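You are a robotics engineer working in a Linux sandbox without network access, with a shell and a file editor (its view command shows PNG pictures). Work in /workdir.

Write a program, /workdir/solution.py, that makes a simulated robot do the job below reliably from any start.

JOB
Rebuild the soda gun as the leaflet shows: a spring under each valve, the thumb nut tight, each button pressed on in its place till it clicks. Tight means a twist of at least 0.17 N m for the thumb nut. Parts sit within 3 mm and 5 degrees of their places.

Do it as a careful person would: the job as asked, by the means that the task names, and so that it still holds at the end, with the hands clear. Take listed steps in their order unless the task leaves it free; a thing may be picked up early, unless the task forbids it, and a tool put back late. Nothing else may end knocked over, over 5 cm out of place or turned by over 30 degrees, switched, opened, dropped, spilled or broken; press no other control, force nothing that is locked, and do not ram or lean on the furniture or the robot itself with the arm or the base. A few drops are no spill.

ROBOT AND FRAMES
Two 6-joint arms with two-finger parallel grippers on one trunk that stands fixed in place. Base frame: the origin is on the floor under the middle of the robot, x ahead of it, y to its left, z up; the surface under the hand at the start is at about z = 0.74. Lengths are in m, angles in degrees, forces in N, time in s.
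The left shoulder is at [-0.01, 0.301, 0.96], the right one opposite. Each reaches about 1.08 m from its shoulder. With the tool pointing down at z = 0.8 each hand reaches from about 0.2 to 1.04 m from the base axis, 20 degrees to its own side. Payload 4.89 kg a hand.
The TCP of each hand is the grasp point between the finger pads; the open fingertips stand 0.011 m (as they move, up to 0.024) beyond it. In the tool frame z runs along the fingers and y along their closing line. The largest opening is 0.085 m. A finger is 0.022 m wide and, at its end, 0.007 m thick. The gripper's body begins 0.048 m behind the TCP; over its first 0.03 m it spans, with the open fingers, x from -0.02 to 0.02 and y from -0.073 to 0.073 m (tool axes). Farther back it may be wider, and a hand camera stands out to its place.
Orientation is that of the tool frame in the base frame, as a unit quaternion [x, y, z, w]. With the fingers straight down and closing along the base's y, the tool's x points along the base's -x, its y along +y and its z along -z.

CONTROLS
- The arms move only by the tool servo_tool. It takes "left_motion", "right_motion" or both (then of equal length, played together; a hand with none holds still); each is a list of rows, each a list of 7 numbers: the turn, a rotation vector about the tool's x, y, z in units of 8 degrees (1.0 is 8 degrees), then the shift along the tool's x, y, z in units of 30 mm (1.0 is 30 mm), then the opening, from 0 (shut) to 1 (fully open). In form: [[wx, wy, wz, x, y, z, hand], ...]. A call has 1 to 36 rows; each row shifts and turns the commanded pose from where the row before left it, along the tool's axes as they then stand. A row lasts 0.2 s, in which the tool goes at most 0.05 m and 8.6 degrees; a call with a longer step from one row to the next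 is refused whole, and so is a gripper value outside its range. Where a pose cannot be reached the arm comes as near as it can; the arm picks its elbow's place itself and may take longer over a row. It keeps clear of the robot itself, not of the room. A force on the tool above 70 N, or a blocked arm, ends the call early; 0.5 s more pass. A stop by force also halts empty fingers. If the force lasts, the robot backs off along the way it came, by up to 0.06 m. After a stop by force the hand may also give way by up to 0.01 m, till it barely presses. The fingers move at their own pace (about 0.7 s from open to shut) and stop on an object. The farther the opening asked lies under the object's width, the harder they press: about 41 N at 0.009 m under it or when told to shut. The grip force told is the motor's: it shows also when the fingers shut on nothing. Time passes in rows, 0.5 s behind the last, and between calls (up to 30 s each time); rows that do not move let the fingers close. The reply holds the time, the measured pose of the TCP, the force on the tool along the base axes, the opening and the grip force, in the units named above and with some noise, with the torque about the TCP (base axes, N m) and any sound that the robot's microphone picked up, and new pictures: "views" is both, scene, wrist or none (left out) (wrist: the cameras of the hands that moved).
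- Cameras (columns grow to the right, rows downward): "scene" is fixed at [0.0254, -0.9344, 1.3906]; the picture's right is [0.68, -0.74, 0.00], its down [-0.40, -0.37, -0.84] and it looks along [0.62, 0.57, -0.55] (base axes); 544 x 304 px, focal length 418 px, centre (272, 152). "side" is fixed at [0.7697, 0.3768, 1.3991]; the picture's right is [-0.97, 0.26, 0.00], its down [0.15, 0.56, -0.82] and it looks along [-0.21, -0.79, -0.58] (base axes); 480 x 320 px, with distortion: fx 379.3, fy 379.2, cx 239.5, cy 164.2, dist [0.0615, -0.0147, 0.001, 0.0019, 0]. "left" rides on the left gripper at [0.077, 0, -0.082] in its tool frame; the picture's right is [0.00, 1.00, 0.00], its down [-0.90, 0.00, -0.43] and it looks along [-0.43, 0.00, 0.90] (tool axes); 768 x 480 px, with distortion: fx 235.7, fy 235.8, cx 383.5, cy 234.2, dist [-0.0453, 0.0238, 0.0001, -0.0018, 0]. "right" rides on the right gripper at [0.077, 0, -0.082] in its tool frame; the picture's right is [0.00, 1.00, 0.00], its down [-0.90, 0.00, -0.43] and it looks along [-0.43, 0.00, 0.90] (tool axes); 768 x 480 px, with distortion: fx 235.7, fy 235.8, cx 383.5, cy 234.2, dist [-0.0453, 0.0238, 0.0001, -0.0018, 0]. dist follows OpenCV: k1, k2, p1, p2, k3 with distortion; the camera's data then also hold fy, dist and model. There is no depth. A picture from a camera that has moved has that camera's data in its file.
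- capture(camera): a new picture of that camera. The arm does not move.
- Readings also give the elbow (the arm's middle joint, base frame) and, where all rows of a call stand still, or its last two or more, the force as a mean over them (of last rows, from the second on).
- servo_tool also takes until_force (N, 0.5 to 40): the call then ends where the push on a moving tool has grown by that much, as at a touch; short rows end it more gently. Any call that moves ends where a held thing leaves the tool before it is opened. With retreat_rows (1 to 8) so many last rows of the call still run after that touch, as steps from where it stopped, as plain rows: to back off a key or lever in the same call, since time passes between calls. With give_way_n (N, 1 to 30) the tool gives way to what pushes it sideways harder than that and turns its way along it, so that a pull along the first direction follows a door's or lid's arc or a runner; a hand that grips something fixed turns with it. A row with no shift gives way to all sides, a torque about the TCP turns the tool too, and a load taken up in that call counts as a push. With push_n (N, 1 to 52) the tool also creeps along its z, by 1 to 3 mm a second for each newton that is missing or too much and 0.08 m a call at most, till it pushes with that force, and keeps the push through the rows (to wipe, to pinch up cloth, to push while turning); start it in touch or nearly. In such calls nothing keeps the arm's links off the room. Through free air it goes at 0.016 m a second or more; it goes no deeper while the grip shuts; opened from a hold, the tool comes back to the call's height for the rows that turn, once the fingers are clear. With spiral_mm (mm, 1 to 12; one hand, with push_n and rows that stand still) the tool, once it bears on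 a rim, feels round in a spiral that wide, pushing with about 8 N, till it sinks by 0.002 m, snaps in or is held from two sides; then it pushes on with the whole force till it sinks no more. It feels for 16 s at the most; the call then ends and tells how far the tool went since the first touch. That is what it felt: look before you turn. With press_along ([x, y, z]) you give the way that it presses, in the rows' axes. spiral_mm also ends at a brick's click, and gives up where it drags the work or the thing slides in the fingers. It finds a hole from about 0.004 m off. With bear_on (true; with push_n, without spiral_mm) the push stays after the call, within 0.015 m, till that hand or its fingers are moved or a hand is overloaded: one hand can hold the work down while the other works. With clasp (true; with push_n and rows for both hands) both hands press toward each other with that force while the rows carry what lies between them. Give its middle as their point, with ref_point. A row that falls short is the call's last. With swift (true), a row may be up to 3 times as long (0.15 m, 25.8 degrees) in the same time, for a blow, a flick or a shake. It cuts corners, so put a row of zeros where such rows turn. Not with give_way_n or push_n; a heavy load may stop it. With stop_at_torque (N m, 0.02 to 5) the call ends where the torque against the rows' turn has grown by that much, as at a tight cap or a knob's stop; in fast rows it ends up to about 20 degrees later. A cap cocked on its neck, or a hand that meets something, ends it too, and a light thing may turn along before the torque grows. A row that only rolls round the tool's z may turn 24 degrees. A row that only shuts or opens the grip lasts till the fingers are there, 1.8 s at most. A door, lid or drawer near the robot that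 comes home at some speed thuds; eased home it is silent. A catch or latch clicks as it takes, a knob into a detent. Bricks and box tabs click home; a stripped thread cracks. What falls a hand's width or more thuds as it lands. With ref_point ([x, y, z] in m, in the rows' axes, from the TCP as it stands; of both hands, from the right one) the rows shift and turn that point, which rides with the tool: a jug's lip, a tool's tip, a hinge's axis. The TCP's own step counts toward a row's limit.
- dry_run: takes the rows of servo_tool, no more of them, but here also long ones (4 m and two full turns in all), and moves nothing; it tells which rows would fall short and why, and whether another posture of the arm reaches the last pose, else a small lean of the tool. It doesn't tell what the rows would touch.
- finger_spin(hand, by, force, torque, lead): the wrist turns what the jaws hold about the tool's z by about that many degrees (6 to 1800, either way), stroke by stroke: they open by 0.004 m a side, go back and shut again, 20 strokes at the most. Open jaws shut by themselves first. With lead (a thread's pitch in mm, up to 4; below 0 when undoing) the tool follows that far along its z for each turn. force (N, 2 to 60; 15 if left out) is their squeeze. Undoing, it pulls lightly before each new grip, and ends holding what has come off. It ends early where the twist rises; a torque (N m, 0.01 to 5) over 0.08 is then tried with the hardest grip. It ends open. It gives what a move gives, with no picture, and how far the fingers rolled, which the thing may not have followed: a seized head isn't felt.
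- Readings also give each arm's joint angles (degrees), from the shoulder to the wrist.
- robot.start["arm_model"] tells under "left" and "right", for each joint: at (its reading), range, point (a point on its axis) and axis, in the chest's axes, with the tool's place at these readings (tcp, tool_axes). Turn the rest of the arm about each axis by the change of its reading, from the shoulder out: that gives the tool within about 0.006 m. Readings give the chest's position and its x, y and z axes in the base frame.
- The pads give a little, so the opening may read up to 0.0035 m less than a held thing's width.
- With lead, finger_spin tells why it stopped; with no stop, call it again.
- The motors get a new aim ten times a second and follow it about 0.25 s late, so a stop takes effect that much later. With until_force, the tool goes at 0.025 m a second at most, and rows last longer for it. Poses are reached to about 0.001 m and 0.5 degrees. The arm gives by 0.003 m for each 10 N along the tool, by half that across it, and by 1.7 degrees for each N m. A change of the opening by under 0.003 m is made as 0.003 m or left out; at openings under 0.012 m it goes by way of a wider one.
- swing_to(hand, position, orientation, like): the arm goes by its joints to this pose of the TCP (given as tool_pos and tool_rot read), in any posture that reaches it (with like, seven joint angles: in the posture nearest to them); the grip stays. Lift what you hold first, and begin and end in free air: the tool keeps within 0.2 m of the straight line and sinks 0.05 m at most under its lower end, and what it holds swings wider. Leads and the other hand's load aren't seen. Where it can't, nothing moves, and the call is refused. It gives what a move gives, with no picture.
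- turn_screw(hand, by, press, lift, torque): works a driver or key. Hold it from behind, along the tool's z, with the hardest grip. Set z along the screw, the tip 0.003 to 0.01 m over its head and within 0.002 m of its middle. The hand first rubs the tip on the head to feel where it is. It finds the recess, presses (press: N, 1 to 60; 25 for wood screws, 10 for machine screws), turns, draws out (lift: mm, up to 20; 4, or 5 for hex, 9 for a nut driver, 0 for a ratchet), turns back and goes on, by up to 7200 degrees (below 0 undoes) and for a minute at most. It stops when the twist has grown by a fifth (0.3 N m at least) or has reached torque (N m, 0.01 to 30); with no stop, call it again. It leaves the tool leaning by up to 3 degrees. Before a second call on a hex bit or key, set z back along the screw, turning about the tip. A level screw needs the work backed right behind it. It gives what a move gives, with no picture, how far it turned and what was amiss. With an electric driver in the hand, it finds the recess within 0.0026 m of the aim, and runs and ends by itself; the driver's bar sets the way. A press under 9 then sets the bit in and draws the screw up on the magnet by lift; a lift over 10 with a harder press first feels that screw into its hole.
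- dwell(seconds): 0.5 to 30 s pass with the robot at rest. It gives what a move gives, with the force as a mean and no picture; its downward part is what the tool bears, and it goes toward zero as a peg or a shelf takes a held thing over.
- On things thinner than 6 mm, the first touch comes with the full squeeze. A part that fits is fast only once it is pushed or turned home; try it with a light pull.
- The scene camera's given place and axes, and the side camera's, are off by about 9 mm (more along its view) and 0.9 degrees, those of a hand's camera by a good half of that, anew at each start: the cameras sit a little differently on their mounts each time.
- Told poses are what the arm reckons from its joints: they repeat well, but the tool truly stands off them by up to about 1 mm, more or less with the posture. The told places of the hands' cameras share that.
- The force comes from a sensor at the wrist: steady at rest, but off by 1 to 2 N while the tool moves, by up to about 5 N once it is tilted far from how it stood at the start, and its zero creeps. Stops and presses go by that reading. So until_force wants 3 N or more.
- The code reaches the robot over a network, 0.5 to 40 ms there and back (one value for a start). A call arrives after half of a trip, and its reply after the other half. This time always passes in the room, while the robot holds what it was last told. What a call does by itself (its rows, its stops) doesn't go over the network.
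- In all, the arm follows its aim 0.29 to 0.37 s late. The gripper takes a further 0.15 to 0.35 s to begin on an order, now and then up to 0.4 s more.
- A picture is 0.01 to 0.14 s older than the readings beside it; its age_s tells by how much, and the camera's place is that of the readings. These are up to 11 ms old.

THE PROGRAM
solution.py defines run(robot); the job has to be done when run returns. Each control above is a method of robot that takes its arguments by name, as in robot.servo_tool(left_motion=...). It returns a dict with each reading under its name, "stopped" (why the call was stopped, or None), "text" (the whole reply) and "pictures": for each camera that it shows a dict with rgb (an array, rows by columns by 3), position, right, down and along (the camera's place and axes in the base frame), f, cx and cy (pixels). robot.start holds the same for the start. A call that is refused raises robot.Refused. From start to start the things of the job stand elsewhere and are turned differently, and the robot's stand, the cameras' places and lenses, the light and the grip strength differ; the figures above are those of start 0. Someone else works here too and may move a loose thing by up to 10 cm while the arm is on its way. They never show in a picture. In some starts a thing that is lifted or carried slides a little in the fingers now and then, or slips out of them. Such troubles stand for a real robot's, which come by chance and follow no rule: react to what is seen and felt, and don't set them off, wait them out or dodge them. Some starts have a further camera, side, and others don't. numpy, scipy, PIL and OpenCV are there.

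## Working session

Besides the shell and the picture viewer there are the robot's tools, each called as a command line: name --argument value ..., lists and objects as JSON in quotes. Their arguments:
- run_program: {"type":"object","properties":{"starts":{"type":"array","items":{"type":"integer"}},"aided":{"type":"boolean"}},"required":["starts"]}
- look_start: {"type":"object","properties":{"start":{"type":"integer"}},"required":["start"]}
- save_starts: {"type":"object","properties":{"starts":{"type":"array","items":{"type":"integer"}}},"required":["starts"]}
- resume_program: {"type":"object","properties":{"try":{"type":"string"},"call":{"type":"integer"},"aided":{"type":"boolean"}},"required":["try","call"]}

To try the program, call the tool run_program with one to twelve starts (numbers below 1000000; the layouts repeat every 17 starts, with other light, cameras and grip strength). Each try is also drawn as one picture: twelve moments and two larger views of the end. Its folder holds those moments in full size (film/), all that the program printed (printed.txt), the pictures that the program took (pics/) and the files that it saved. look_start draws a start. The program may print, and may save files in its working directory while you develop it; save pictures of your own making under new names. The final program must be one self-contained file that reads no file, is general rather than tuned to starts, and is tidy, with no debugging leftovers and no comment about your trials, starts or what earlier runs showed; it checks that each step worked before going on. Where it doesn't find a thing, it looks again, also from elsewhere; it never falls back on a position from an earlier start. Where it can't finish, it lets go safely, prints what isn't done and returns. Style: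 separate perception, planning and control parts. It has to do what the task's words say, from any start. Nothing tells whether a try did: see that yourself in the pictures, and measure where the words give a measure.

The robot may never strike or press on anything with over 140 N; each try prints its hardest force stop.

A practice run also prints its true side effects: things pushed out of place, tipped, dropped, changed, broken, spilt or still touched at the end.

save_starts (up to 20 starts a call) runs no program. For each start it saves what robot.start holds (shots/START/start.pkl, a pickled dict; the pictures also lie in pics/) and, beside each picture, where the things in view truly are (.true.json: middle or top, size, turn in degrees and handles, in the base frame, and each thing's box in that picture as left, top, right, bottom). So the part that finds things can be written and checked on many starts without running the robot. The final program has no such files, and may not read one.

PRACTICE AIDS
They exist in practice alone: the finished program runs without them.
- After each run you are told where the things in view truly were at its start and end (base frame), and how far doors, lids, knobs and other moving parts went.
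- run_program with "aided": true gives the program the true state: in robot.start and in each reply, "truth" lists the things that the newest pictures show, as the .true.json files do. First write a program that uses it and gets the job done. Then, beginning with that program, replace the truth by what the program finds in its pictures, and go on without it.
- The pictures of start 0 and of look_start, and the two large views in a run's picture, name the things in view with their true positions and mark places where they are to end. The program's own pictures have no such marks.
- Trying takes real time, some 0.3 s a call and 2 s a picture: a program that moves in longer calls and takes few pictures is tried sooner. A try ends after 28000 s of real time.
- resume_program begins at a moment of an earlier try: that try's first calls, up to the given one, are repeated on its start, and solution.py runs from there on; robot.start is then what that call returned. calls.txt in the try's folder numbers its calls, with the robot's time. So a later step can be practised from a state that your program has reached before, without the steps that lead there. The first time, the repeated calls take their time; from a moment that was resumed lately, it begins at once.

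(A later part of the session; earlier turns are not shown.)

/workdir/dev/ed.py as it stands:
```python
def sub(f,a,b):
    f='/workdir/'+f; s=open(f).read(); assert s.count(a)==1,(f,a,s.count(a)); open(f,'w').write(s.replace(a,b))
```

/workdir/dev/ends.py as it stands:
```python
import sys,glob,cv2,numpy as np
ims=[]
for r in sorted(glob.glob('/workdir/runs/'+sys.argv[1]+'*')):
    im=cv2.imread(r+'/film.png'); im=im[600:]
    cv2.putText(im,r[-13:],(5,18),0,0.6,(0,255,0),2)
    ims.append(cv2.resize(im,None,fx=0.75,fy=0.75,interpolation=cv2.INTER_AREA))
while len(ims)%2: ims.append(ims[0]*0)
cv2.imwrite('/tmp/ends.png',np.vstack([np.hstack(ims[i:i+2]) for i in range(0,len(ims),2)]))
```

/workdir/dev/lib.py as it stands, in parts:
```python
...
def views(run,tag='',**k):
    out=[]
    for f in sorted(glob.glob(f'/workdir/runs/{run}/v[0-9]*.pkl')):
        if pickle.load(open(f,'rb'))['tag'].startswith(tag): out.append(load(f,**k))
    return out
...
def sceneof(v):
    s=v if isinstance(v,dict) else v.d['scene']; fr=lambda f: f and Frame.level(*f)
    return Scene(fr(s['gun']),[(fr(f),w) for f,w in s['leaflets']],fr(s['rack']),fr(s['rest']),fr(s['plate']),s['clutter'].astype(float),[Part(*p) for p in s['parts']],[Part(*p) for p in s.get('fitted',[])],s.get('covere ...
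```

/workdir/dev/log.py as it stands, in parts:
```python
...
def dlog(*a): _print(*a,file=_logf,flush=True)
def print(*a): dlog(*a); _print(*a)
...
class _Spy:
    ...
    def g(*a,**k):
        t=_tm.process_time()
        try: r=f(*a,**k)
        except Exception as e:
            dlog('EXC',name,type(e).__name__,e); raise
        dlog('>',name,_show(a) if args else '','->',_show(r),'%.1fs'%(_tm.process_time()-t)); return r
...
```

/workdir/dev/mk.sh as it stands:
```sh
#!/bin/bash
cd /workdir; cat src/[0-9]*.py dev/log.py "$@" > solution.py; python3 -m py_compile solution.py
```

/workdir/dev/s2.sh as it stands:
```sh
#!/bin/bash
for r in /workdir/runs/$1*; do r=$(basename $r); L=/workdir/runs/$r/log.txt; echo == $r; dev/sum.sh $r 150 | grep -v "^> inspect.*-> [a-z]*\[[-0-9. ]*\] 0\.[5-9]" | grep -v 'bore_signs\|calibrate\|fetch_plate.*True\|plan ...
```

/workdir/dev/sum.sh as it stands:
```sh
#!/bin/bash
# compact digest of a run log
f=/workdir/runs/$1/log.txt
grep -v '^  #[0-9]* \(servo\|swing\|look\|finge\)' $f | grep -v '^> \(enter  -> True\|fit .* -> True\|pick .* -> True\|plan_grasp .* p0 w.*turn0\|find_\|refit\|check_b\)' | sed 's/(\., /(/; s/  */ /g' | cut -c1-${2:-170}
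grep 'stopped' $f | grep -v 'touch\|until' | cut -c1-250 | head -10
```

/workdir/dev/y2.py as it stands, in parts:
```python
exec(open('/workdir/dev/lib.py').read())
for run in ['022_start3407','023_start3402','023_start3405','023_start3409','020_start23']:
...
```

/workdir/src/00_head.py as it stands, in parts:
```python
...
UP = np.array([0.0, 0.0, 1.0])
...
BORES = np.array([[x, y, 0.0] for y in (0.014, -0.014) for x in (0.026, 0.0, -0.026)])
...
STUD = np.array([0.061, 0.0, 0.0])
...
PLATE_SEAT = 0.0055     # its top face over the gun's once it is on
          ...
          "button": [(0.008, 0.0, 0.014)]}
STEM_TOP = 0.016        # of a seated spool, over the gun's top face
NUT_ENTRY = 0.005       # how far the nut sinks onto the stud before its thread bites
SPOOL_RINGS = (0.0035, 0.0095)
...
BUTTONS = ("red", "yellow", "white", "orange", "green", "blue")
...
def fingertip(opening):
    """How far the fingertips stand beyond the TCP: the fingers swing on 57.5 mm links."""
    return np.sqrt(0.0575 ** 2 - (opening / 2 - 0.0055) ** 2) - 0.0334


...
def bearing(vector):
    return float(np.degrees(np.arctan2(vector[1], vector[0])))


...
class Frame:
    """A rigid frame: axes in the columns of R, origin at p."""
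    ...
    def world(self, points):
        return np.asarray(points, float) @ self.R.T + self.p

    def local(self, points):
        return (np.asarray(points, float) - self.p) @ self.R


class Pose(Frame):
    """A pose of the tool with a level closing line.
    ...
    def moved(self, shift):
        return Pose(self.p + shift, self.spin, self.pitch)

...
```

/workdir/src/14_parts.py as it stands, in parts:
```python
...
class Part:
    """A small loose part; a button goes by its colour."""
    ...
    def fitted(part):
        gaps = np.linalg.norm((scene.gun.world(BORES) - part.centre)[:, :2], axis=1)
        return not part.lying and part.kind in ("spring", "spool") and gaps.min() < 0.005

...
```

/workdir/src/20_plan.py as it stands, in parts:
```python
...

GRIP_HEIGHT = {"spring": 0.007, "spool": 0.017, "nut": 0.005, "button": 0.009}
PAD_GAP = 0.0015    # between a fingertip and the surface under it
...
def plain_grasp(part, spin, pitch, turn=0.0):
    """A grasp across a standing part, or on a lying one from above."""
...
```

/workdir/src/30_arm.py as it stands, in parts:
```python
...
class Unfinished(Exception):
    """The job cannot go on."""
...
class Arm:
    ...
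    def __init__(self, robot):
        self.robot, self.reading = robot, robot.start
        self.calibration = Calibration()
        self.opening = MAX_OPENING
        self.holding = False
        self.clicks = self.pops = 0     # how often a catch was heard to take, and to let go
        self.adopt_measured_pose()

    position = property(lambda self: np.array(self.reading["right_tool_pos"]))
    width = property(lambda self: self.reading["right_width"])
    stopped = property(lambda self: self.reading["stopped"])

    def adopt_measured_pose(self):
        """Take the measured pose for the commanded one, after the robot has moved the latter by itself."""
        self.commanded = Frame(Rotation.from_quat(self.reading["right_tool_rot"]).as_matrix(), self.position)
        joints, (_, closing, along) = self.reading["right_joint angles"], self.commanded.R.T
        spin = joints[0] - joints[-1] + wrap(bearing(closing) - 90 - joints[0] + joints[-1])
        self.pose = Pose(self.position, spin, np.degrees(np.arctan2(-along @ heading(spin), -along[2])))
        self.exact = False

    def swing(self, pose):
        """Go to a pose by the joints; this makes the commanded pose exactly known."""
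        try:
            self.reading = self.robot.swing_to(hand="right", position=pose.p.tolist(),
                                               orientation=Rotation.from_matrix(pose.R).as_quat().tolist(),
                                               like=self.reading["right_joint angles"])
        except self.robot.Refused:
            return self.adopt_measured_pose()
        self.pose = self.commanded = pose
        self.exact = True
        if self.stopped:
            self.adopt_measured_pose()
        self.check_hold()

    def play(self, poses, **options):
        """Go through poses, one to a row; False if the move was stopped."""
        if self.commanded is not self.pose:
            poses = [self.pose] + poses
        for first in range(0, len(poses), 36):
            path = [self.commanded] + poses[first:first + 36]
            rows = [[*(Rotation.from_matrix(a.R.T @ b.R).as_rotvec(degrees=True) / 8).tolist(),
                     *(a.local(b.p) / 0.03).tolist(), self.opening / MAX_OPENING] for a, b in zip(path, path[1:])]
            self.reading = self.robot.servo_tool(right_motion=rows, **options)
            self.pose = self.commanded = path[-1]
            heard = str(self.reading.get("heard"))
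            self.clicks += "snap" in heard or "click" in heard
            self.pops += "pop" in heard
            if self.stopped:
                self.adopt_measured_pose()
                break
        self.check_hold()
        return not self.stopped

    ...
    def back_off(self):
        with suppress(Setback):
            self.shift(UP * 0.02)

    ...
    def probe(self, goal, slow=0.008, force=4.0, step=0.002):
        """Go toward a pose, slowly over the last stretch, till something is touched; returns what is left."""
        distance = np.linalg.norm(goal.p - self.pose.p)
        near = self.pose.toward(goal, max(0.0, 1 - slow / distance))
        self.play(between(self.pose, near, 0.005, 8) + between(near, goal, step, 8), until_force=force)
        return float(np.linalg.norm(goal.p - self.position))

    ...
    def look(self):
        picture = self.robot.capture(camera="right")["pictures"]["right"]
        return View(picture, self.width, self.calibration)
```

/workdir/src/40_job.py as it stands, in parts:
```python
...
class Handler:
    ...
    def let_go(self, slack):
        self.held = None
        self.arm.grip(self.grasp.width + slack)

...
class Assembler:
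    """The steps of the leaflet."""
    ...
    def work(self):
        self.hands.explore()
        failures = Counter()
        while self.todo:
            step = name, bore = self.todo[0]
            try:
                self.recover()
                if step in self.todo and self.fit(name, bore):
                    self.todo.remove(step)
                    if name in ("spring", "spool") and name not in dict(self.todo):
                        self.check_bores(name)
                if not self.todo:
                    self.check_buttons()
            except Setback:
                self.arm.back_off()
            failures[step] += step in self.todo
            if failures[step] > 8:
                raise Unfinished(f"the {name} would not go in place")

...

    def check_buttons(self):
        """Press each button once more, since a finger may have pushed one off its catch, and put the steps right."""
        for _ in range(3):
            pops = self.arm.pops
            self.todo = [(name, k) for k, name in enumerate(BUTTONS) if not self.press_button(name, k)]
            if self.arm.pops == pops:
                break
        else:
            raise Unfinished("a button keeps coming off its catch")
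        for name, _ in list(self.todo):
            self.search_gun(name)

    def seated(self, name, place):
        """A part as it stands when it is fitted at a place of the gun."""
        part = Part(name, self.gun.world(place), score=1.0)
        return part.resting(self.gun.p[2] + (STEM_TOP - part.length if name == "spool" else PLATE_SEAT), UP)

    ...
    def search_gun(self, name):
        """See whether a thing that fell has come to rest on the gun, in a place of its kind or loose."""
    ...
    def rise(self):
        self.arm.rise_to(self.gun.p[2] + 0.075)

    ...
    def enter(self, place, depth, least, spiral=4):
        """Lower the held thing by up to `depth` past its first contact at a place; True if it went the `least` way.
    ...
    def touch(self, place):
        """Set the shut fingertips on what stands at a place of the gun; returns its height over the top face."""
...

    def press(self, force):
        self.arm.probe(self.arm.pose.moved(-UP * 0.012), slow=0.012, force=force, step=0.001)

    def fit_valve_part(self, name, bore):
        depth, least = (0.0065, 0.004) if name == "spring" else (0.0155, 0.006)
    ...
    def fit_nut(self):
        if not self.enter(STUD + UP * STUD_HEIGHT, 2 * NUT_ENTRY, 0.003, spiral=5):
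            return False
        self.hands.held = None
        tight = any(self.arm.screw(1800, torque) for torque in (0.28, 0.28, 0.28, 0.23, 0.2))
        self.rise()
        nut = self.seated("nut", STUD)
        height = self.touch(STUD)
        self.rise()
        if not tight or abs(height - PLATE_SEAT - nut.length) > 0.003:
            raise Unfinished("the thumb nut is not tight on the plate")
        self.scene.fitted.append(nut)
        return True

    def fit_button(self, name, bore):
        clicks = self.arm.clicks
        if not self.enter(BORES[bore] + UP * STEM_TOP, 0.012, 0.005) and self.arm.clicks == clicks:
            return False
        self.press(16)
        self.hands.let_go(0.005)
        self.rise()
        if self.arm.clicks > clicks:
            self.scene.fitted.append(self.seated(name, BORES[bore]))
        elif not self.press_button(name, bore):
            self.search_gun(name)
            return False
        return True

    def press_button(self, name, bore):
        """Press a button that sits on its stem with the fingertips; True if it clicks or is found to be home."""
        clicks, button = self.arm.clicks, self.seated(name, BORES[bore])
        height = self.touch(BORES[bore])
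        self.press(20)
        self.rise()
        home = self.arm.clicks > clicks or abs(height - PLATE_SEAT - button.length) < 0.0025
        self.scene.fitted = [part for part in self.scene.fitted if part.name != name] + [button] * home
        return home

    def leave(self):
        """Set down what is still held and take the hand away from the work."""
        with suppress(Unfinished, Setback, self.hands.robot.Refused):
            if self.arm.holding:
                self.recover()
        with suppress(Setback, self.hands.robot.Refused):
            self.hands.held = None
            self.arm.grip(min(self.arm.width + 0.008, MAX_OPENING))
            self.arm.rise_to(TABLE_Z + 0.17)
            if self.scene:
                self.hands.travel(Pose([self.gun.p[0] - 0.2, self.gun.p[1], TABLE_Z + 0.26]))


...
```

```bash
cd /workdir && cat > /tmp/e.py <<'EOF'
import re
exec(open('/workdir/dev/ed.py').read())
sub('src/20_plan.py','"nut": 0.005, "button": 0.009}','"nut": 0.005, "button": 0.008}')
sub('src/30_arm.py','''        self.clicks = self.pops = 0     # how often a catch was heard to take, and to let go
''','''        self.clicks = 0         # how often a catch was heard to take
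        self.popped = False     # whether one was heard to let go
''')
sub('src/30_arm.py','''            heard = str(self.reading.get("heard"))
            self.clicks += "snap" in heard or "click" in heard
            self.pops += "pop" in heard
''','')
sub('src/30_arm.py','''    def adopt_measured_pose(self):''','''    def listen(self, reply):
        heard = str(reply.get("heard"))
        self.clicks += "snap" in heard or "click" in heard
        self.popped |= "pop" in heard
        return reply

    def adopt_measured_pose(self):''')
sub('src/30_arm.py','''            self.reading = self.robot.swing_to(hand="right", position=pose.p.tolist(),
                                               orientation=Rotation.from_matrix(pose.R).as_quat().tolist(),
                                               like=self.reading["right_joint angles"])
''','''            self.reading = self.listen(self.robot.swing_to(
                hand="right", position=pose.p.tolist(), orientation=Rotation.from_matrix(pose.R).as_quat().tolist(),
                like=self.reading["right_joint angles"]))
''')
sub('src/30_arm.py','self.reading = self.robot.servo_tool(right_motion=rows, **options)','self.reading = self.listen(self.robot.servo_tool(right_motion=rows, **options))')
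sub('src/30_arm.py','picture = self.robot.capture(camera="right")["pictures"]["right"]','picture = self.listen(self.robot.capture(camera="right"))["pictures"]["right"]')
sub('src/40_job.py','''                if not self.todo:
                    self.check_buttons()
''','''                self.check_buttons()
''')
s=open('/workdir/src/40_job.py').read()
a=s.index('    def check_buttons(self):'); b=s.index('    def seated(self')
s=s[:a]+'''    def check_buttons(self):
        """Press the fitted buttons once more if a catch was heard to let go, and put the steps right."""
        for _ in range(4):
            if not self.arm.popped:
                return
            self.arm.popped = False
            for bore, name in enumerate(BUTTONS):
                if (name, bore) not in self.todo and not self.press_button(name, bore, clicked=True):
                    self.todo.insert(0, (name, bore))
                    self.search_gun(name)
        raise Unfinished("a button keeps coming off its stem")

'''+s[b:]
a=s.index('    def fit_button(self'); b=s.index('    def leave(self')
s=s[:a]+'''    def fit_button(self, name, bore):
        """Set a button on its stem and press it from above; pressed in the grip, it would take the fingers too deep."""
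        clicks = self.arm.clicks
        if not self.enter(BORES[bore] + UP * STEM_TOP, 0.012, 0.005) and self.arm.clicks == clicks:
            return False
        self.hands.let_go(0.005)
        self.rise()
        if self.press_button(name, bore, clicked=self.arm.clicks > clicks):
            return True
        self.search_gun(name)
        return False

    def press_button(self, name, bore, clicked=False):
        """Press a button with the shut fingertips; True if it clicks, or has clicked and stands at its height."""
        clicks, button = self.arm.clicks, self.seated(name, BORES[bore])
        self.scene.fitted = [part for part in self.scene.fitted if part.name != name]
        height = self.touch(BORES[bore])
        self.arm.probe(self.arm.pose.moved(-UP * 0.012), slow=0.012, force=20.0, step=0.001)
        self.rise()
        home = self.arm.clicks > clicks or clicked and abs(height - BUTTON_TOP) < 0.0025
        if home:
            self.scene.fitted.append(button)
        return home

'''+s[b:]
open('/workdir/src/40_job.py','w').write(s)
sub('src/40_job.py','''    def press(self, force):
        self.arm.probe(self.arm.pose.moved(-UP * 0.012), slow=0.012, force=force, step=0.001)

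''','')
sub('src/40_job.py','''        nut = self.seated("nut", STUD)
        height = self.touch(STUD)
        self.rise()
        if not tight or abs(height - PLATE_SEAT - nut.length) > 0.003:
            raise Unfinished("the thumb nut is not tight on the plate")
        self.scene.fitted.append(nut)''','''        height = self.touch(STUD)
        self.rise()
        if not tight or abs(height - NUT_TOP) > 0.003:
            raise Unfinished("the thumb nut is not tight on the plate")
        self.scene.fitted.append(self.seated("nut", STUD))''')
sub('src/00_head.py','''STEM_TOP = 0.016        # of a seated spool, over the gun's top face
''','''STEM_TOP, NUT_TOP, BUTTON_TOP = 0.016, 0.022, 0.0204    # of the fitted parts, over the gun's top face
''')
EOF
python3 /tmp/e.py; dev/mk.sh; python3 -m pyflakes --version; python3 -m pylint --version; awk 'length>120{print FILENAME": "FNR}' src/*; sed -n '/^class Assembler/,/def look_at_gun/p' src/40_job.py; grep -n "_trace(Assembler" dev/log.py
```

```text
class Assembler:
    """The steps of the leaflet."""

    def __init__(self, robot):
        self.hands = Handler(robot)
        self.arm = self.hands.arm
        self.todo = list(STEPS)

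    scene = property(lambda self: self.hands.scene)
    gun = property(lambda self: self.hands.scene.gun)

    def work(self):
        self.hands.explore()
        failures = Counter()
        while self.todo:
            step = name, bore = self.todo[0]
            try:
                self.recover()
                if step in self.todo and self.fit(name, bore):
                    self.todo.remove(step)
                    if name in ("spring", "spool") and name not in dict(self.todo):
                        self.check_bores(name)
                self.check_buttons()
            except Setback:
                self.arm.back_off()
            failures[step] += step in self.todo
            if failures[step] > 8:
                raise Unfinished(f"the {name} would not go in place")

    # ---- checking and recovering ----
    def look_at_gun(self):
63:for _n in ['fit','enter','touch','press_button','check_bores','search_gun']: _trace(Assembler,_n,_n in('fit','search_gun'))
python3.13: No module named pyflakes
python3.13: No module named pylint
```

```bash
cd /workdir && cat > /tmp/e.py <<'EOF'
exec(open('/workdir/dev/ed.py').read())
sub('src/40_job.py','''                self.check_buttons()
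            except Setback:
                self.arm.back_off()
            failures[step] += step in self.todo
            if failures[step] > 8:
''','''                if not self.hands.held:
                    self.check_buttons()
            except Setback:
                self.arm.back_off()
            tries[step] += 1
            if tries[step] > 8 and step in self.todo or tries[step] > 12:
''')
sub('src/40_job.py','failures = Counter()','tries = Counter()')
sub('src/40_job.py','''            step = name, bore = self.todo[0]
            try:''','''            step = name, bore = self.todo[0]
            tries[step] += 1
            if tries[step] > 9:
                raise Unfinished(f"the {name} would not go in place")
            try:''')
sub('src/40_job.py','''            tries[step] += 1
            if tries[step] > 8 and step in self.todo or tries[step] > 12:
                raise Unfinished(f"the {name} would not go in place")
''','')
EOF
python3 /tmp/e.py; cat > dev/x3.py <<'EOF'

_cb=Assembler.check_buttons
def _check(self):
    if not self.todo and not getattr(self,'once',0): self.once=1; self.arm.popped=True; dlog('INJECT popped')
    return _cb(self)
Assembler.check_buttons=_check
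EOF
dev/mk.sh dev/x3.py; cat > dev/m1.py <<'EOF'
exec(open('/workdir/dev/lib.py').read())
# kinematic mock: exercises the button code without pictures
v=views('025_start3414','inspect red')[0]; sc=sceneof(v)
class R:
    class Refused(Exception): pass
    def __init__(s):
        s.f=Frame(Pose(np.zeros(3),-90).R,sc.gun.p+UP*0.1); s.w=0.016; s.start=s.rep(); s.n=0
    def rep(s,**k):
        sp=bearing(s.f.R[:,1])-90
        return {**{'right_tool_pos':s.f.p.tolist(),'right_tool_rot':Rotation.from_matrix(s.f.R).as_quat().tolist(),'right_joint angles':[0,0,0,0,0,0,-sp],'right_width':s.w,'stopped':None},**k}
    def swing_to(s,hand,position,orientation,like): s.f=Frame(Rotation.from_quat(orientation).as_matrix(),position); return s.rep()
    def servo_tool(s,right_motion,**o):
        for r in right_motion:
            s.f=Frame(s.f.R@Rotation.from_rotvec(np.array(r[:3])*8,degrees=True).as_matrix(),s.f.world(np.array(r[3:6])*0.03)); s.w=max(r[6]*0.085,s.hold)
        floor=sc.gun.p[2]+0.0204+fingertip(0)
        if o.get('until_force') and s.w==0 and s.f.p[2]<floor:
            s.f.p[2]=floor; return s.rep(stopped='x',heard=s.sounds.pop(0) if o['until_force']>10 and s.sounds else None)
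        return s.rep()
r=R(); r.hold=0.016; r.sounds=['snap','snap, pop',None,'snap']
A=Assembler(r); A.hands.scene=sc; A.hands.explore=lambda:None; A.todo=[('red',0),('yellow',1)]
def fetch(name):
    p=Part(name,np.array([0.6,-0.3,0.747])); g=plain_grasp(p,-90,0); A.hands.grasp=g
    A.hands.held=replace(p,centre=g.pose.local(p.centre),axis=p.axis@g.pose.R); A.arm.holding=True; A.arm.opening=0.0; r.hold=0.016
A.hands.fetch=fetch
lg=A.hands.let_go
def let(s): r.hold=0; lg(s)
A.hands.let_go=let
pb=A.press_button
A.press_button=lambda *a,**k:(lambda x:(print(a,k,x),x)[1])(pb(*a,**k))
A.work(); A.leave(); print(A.todo,[p.name for p in sc.fitted])
EOF
python3 dev/m1.py
```

```text
('red', 0) {'clicked': False} True
('yellow', 1) {'clicked': False} True
('red', 0) {'clicked': True} True
('yellow', 1) {'clicked': True} True
('white', 2) {'clicked': True} True
('orange', 3) {'clicked': True} True
('green', 4) {'clicked': True} True
('blue', 5) {'clicked': True} True
[] ['spool', 'spool', 'spool', 'spool', 'spool', 'spool', 'nut', 'red', 'yellow', 'white', 'orange', 'green', 'blue']
```

run_program --starts '[3409,3416,3406,3400]'

```text
start 3409: the program ran to its end; ended at 914 s after 371 calls; force stops 0; side effects: none; picture: runs/026_start3409/film.png
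truly, at the start (base frame, m): valve spring middle [0.546, -0.11, 0.748], turned -144.0 degrees; valve spool middle [0.444, -0.315, 0.754], turned 63.0 degrees; valve spring middle [0.767, -0.221, 0.748], turned 124.0 degrees; valve spool middle [0.812, -0.259, 0.754], turned 51.0 degrees; valve spring middle [0.833, -0.546, 0.748], turned 74.0 degrees; valve spool middle [0.479, -0.304, 0.754], turned -27.0 degrees; valve spring middle [0.667, -0.39, 0.748], turned 108.0 degrees; valve spool middle [0.557, -0.158, 0.754], turned -69.0 degrees; valve spring middle [0.534, -0.552, 0.748], turned 168.0 degrees; valve spool middle [0.677, -0.231, 0.754], turned 167.0 degrees; valve spring middle [0.685, -0.553, 0.748], turned -32.0 degrees; valve spool middle [0.662, -0.346, 0.754], turned 57.0 degrees; button plate middle [0.722, -0.142, 0.756], turned 26.0 degrees; thumb nut middle [0.7, -0.651, 0.748], turned -72.0 degrees; white push button middle [0.833, -0.337, 0.747], turned 72.0 degrees; yellow push button middle [0.462, -0.363, 0.747], turned -46.0 degrees
truly, at the end (base frame, m): valve spring middle [0.754, -0.318, 0.805], turned -131.0 degrees; valve spool middle [0.754, -0.345, 0.827], turned 63.0 degrees; valve spring middle [0.727, -0.319, 0.805], turned 135.0 degrees; valve spring middle [0.726, -0.293, 0.805], turned 76.0 degrees; valve spool middle [0.755, -0.319, 0.827], turned -29.0 degrees; valve spring middle [0.754, -0.293, 0.805], turned 172.0 degrees; valve spool middle [0.754, -0.293, 0.827], turned -70.0 degrees; valve spring middle [0.755, -0.345, 0.805], turned 167.0 degrees; valve spool middle [0.727, -0.319, 0.827], turned 167.0 degrees; valve spring middle [0.727, -0.345, 0.805], turned -8.0 degrees; valve spool middle [0.727,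 -0.345, 0.827], turned 127.0 degrees; button plate middle [0.74, -0.334, 0.828], turned -90.0 degrees; thumb nut middle [0.74, -0.38, 0.839], turned -94.0 degrees; white push button middle [0.755, -0.293, 0.838], turned 132.0 degrees; yellow push button middle [0.755, -0.319, 0.838], turned -46.0 degrees; red push button middle [0.754, -0.345, 0.839], turned -171.0 degrees

start 3416: the program ran to its end; ended at 965 s after 374 calls; force stops 0; side effects: none; picture: runs/026_start3416/film.png
truly, at the start (base frame, m): valve spring middle [0.767, -0.114, 0.748], turned 86.0 degrees; valve spool middle [0.605, -0.146, 0.754], turned -93.0 degrees; valve spring middle [0.616, -0.001, 0.748], turned 16.0 degrees; valve spool middle [0.765, -0.154, 0.754], turned 18.0 degrees; valve spring middle [0.67, 0.012, 0.748], turned -129.0 degrees; valve spool middle [0.644, -0.369, 0.754], turned -62.0 degrees; valve spool middle [0.598, -0.265, 0.754], turned 171.0 degrees; valve spring middle [0.783, -0.27, 0.748], turned -139.0 degrees; valve spool middle [0.684, -0.316, 0.754], turned 176.0 degrees; valve spring middle [0.693, -0.441, 0.748], turned 43.0 degrees; valve spool middle [0.897, -0.081, 0.754], turned -85.0 degrees; button plate middle [0.818, -0.005, 0.756], turned 5.0 degrees; thumb nut middle [0.776, -0.441, 0.748], turned -143.0 degrees; white push button middle [0.915, -0.164, 0.747], turned -80.0 degrees; yellow push button middle [0.684, -0.384, 0.747], turned 32.0 degrees; red push button middle [0.87, -0.419, 0.747], turned -96.0 degrees
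truly, at the end (base frame, m): valve spring middle [0.826, -0.169, 0.805], turned 40.0 degrees; valve spool middle [0.855, -0.143, 0.827], turned -93.0 degrees; valve spring middle [0.855, -0.169, 0.805], turned 15.0 degrees; valve spool middle [0.826, -0.168, 0.827], turned -52.0 degrees; valve spring middle [0.826, -0.195, 0.805], turned -148.0 degrees; valve spool middle [0.854, -0.169, 0.827], turned -62.0 degrees; valve spool middle [0.854, -0.194, 0.827], turned 171.0 degrees; valve spring middle [0.855, -0.143, 0.805], turned -139.0 degrees; valve spool middle [0.826, -0.194, 0.827], turned 176.0 degrees; valve spring middle [0.854, -0.195, 0.805], turned 41.0 degrees; valve spool middle [0.826, -0.142, 0.827], turned -85.0 degrees; button plate middle [0.841, -0.184, 0.828], turned -91.0 degrees; thumb nut middle [0.84, -0.23, 0.839], turned -174.0 degrees; white push button middle [0.855, -0.142, 0.838], turned -161.0 degrees; yellow push button middle [0.855, -0.168, 0.838], turned 31.0 degrees; red push button middle [0.854, -0.194, 0.838], turned -98.0 degrees

start 3406: the program ran to its end; ended at 1062 s after 423 calls; force stops 0; side effects: none; picture: runs/026_start3406/film.png
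truly, at the start (base frame, m): valve spring middle [0.626, -0.167, 0.748], turned 143.0 degrees; valve spool middle [0.967, -0.053, 0.754], turned 2.0 degrees; valve spring middle [0.903, -0.138, 0.748], turned 38.0 degrees; valve spool middle [1.038, -0.045, 0.754], turned -31.0 degrees; valve spring middle [0.735, -0.035, 0.748], turned 88.0 degrees; valve spool middle [0.932, -0.302, 0.754], turned 32.0 degrees; valve spring middle [0.922, -0.047, 0.748], turned -48.0 degrees; valve spool middle [0.769, -0.014, 0.754], turned 51.0 degrees; valve spring middle [0.738, -0.237, 0.756], turned -43.0 degrees; valve spool middle [0.644, -0.379, 0.754], turned 68.0 degrees; valve spring middle [0.673, -0.423, 0.748], turned 112.0 degrees; valve spool middle [0.846, -0.592, 0.754], turned -45.0 degrees; button plate middle [0.836, -0.079, 0.756], turned 5.0 degrees; thumb nut middle [0.578, -0.443, 0.748], turned -136.0 degrees; white push button middle [0.764, -0.372, 0.747], turned -22.0 degrees; yellow push button middle [0.786, -0.17, 0.747], turned -15.0 degrees
truly, at the end (base frame, m): valve spring middle [0.855, -0.194, 0.805], turned 117.0 degrees; valve spool middle [0.854, -0.245, 0.827], turned 2.0 degrees; valve spring middle [0.827, -0.192, 0.805], turned 141.0 degrees; valve spool middle [0.854, -0.219, 0.827], turned -32.0 degrees; valve spring middle [0.826, -0.219, 0.805], turned 132.0 degrees; valve spool middle [0.827, -0.193, 0.827], turned 1.0 degrees; valve spring middle [0.854, -0.245, 0.805], turned -38.0 degrees; valve spool middle [0.826, -0.219, 0.827], turned 51.0 degrees; valve spring middle [0.826, -0.245, 0.805], turned -46.0 degrees; valve spool middle [0.855, -0.193, 0.827], turned 68.0 degrees; valve spring middle [0.854, -0.219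, 0.805], turned 90.0 degrees; valve spool middle [0.826, -0.245, 0.827], turned -45.0 degrees; button plate middle [0.84, -0.234, 0.828], turned -90.0 degrees; thumb nut middle [0.84, -0.28, 0.839], turned -172.0 degrees; white push button middle [0.855, -0.193, 0.838], turned -93.0 degrees; yellow push button middle [0.854, -0.219, 0.839], turned -76.0 degrees

start 3400: the program ran to its end; ended at 976 s after 394 calls; force stops 0; side effects: none; picture: runs/026_start3400/film.png
truly, at the start (base frame, m): valve spring middle [0.536, -0.488, 0.748], turned -18.0 degrees; valve spool middle [0.441, -0.149, 0.754], turned -104.0 degrees; valve spring middle [0.614, -0.198, 0.748], turned -177.0 degrees; valve spool middle [0.63, -0.163, 0.754], turned 110.0 degrees; valve spring middle [0.561, -0.625, 0.748], turned 109.0 degrees; valve spool middle [0.582, -0.084, 0.754], turned -86.0 degrees; valve spring middle [0.717, -0.529, 0.748], turned -118.0 degrees; valve spool middle [0.739, -0.175, 0.754], turned -38.0 degrees; valve spring middle [0.484, -0.487, 0.748], turned -38.0 degrees; valve spool middle [0.704, -0.178, 0.746], turned 179.0 degrees; valve spring middle [0.756, -0.53, 0.748], turned 31.0 degrees; valve spool middle [0.615, -0.126, 0.754], turned 86.0 degrees; button plate middle [0.719, -0.11, 0.756], turned 5.0 degrees; thumb nut middle [0.765, -0.657, 0.748], turned 96.0 degrees; white push button middle [0.399, -0.498, 0.747], turned -150.0 degrees; yellow push button middle [0.57, -0.451, 0.747], turned 4.0 degrees
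truly, at the end (base frame, m): valve spring middle [0.705, -0.269, 0.805], turned -14.0 degrees; valve spool middle [0.705, -0.294, 0.827], turned -104.0 degrees; valve spring middle [0.676, -0.294, 0.805], turned 135.0 degrees; valve spool middle [0.677, -0.295, 0.827], turned 110.0 degrees; valve spring middle [0.705, -0.242, 0.805], turned 97.0 degrees; valve spool middle [0.704, -0.269, 0.827], turned -85.0 degrees; valve spool middle [0.677, -0.243, 0.827], turned -38.0 degrees; valve spring middle [0.704, -0.294, 0.805], turned -59.0 degrees; valve spool middle [0.676, -0.268, 0.827], turned -128.0 degrees; valve spool middle [0.704, -0.243, 0.827], turned 86.0 degrees; button plate middle [0.691, -0.284, 0.828], turned -90.0 degrees; thumb nut middle [0.69, -0.329, 0.839], turned 63.0 degrees; white push button middle [0.705, -0.242, 0.838], turned -150.0 degrees; yellow push button middle [0.705, -0.268, 0.838], turned 3.0 degrees; red push button middle [0.705, -0.294, 0.838], turned -36.0 degrees; blue push button middle [0.677, -0.243, 0.838], turned 50.0 degrees
```

```bash
cd /workdir; dev/s2.sh 026; python3 dev/ends.py 026
```

```text
== 026_start3400
> survey (.) -> None 32.8s
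> inspect (spool[ 0.7035 -0.1775 0.746 ] axis[0.02 1. 0. ] 0.72) -> spool[ 0.704 -0.1778 0.746 ] axis[0.02 1. 0. ] 0.67 6.7s
> put_away (.) -> None 0.9s
> inspect (spool[ 0.4903 -0.5487 0.746 ] axis[0.09 1. 0. ] 0.67) -> spool[ 0.4901 -0.5489 0.746 ] axis[0.07 1. 0. ] 0.67 7.0s
> plan_grasp -> Grasp([ 0.4914 -0.5301 0.767 ] s-94 p-40 w0.006 turn90) 0.0s
> put_away (.) -> None 0.1s
INJECT popped
END calls 394 clock 976 real 2163 cpu 94
1.56,0.30 0.72,0.37 0.94,0.15 0.77,0.20 0.50,0.16 0.53,0.12 1.05,2.37 1.05,2.16 1.10,1.43 1.00,1.96 0.85,1.64 1.07,1.44 
touch 0.0219 0.0213 0.0214 0.0215 0.0215 0.0214 0.0214 0.0200 0.0202 0.0201 0.0201 0.0200 0.0203
268:snap 285:snap 302:snap 319:snap 336:snap 353:snap nut 0.28'finger970 0.28'finger900 0.28'stoppe317
== 026_start3406
> survey (.) -> None 30.6s
> plan_grasp -> Grasp([ 0.9205 -0.0492 0.771 ] s-140 p10 w0.012 turn0) 0.2s
> put_away (.) -> None 0.2s
> inspect (spring[ 0.9025 -0.1377 0.748 ] 0.60) -> None 1.7s
> plan_grasp -> Grasp([ 0.9625 -0.0564 0.7806] s-140 p20 w0.006 turn0) 0.1s
> put_away (.) -> None 0.2s
> plan_grasp -> Grasp([ 1.0197 -0.0431 0.777 ] s-5 p-40 w0.006 turn0) 1.9s
> put_away (.) -> None 0.3s
> inspect (yellow[0.64 0.1682 0.747 ] 0.71) -> None 7.5s
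INJECT popped
END calls 423 clock 1062 real 2411 cpu 103
1.43,0.22 1.01,0.37 0.66,0.37 0.73,0.23 0.91,0.21 0.68,0.18 0.85,2.46 0.75,2.36 0.83,1.85 0.81,1.95 0.62,1.76 0.68,1.66 
touch 0.0220 0.0214 0.0215 0.0215 0.0214 0.0214 0.0215 0.0203 0.0215 0.0202 0.0203 0.0202 0.0203
286:snap 314:snap 331:snap 348:snap 365:snap 382:snap nut 0.28'finger960 0.28'finger900 0.28'stoppe318
== 026_start3409
> survey (.) -> None 30.8s
> pick (green[ 0.6564 -0.4783 0.747 ] 0.77) -> False 0.5s
> inspect (green[ 0.6564 -0.4783 0.747 ] 0.77) -> None 1.4s
INJECT popped
END calls 371 clock 914 real 2103 cpu 86
0.34,0.33 0.47,0.40 0.56,0.25 1.05,0.25 0.38,0.23 0.54,0.11 0.82,2.82 0.70,2.47 0.74,1.56 0.83,2.21 0.68,1.92 0.71,1.59 
touch 0.0235 0.0225 0.0225 0.0227 0.0225 0.0226 0.0227 0.0224 0.0216 0.0215 0.0214 0.0215 0.0215
222:snap 245:snap 262:snap 279:snap 313:snap 330:snap nut 0.28'finger970 0.28'finger900 0.28'stoppe315
== 026_start3416
> survey (.) -> None 33.7s
> plan_grasp -> Grasp([ 0.7743 -0.2697 0.7701] s0 p-30 w0.012 turn0) 6.1s
> put_away (.) -> None 0.3s
INJECT popped
END calls 374 clock 966 real 2304 cpu 94
0.85,0.31 1.39,0.37 0.69,0.18 0.56,0.18 0.81,0.17 0.25,0.11 1.09,2.45 0.78,2.16 0.82,1.47 0.89,1.80 0.89,1.65 1.01,1.42 
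touch 0.0218 0.0210 0.0211 0.0212 0.0211 0.0211 0.0212 0.0199 0.0199 0.0200 0.0200 0.0200 0.0200
240:snap 257:snap 274:snap 291:snap 308:snap 333:snap nut 0.28'finger960 0.28'finger900 0.28'stoppe304
```

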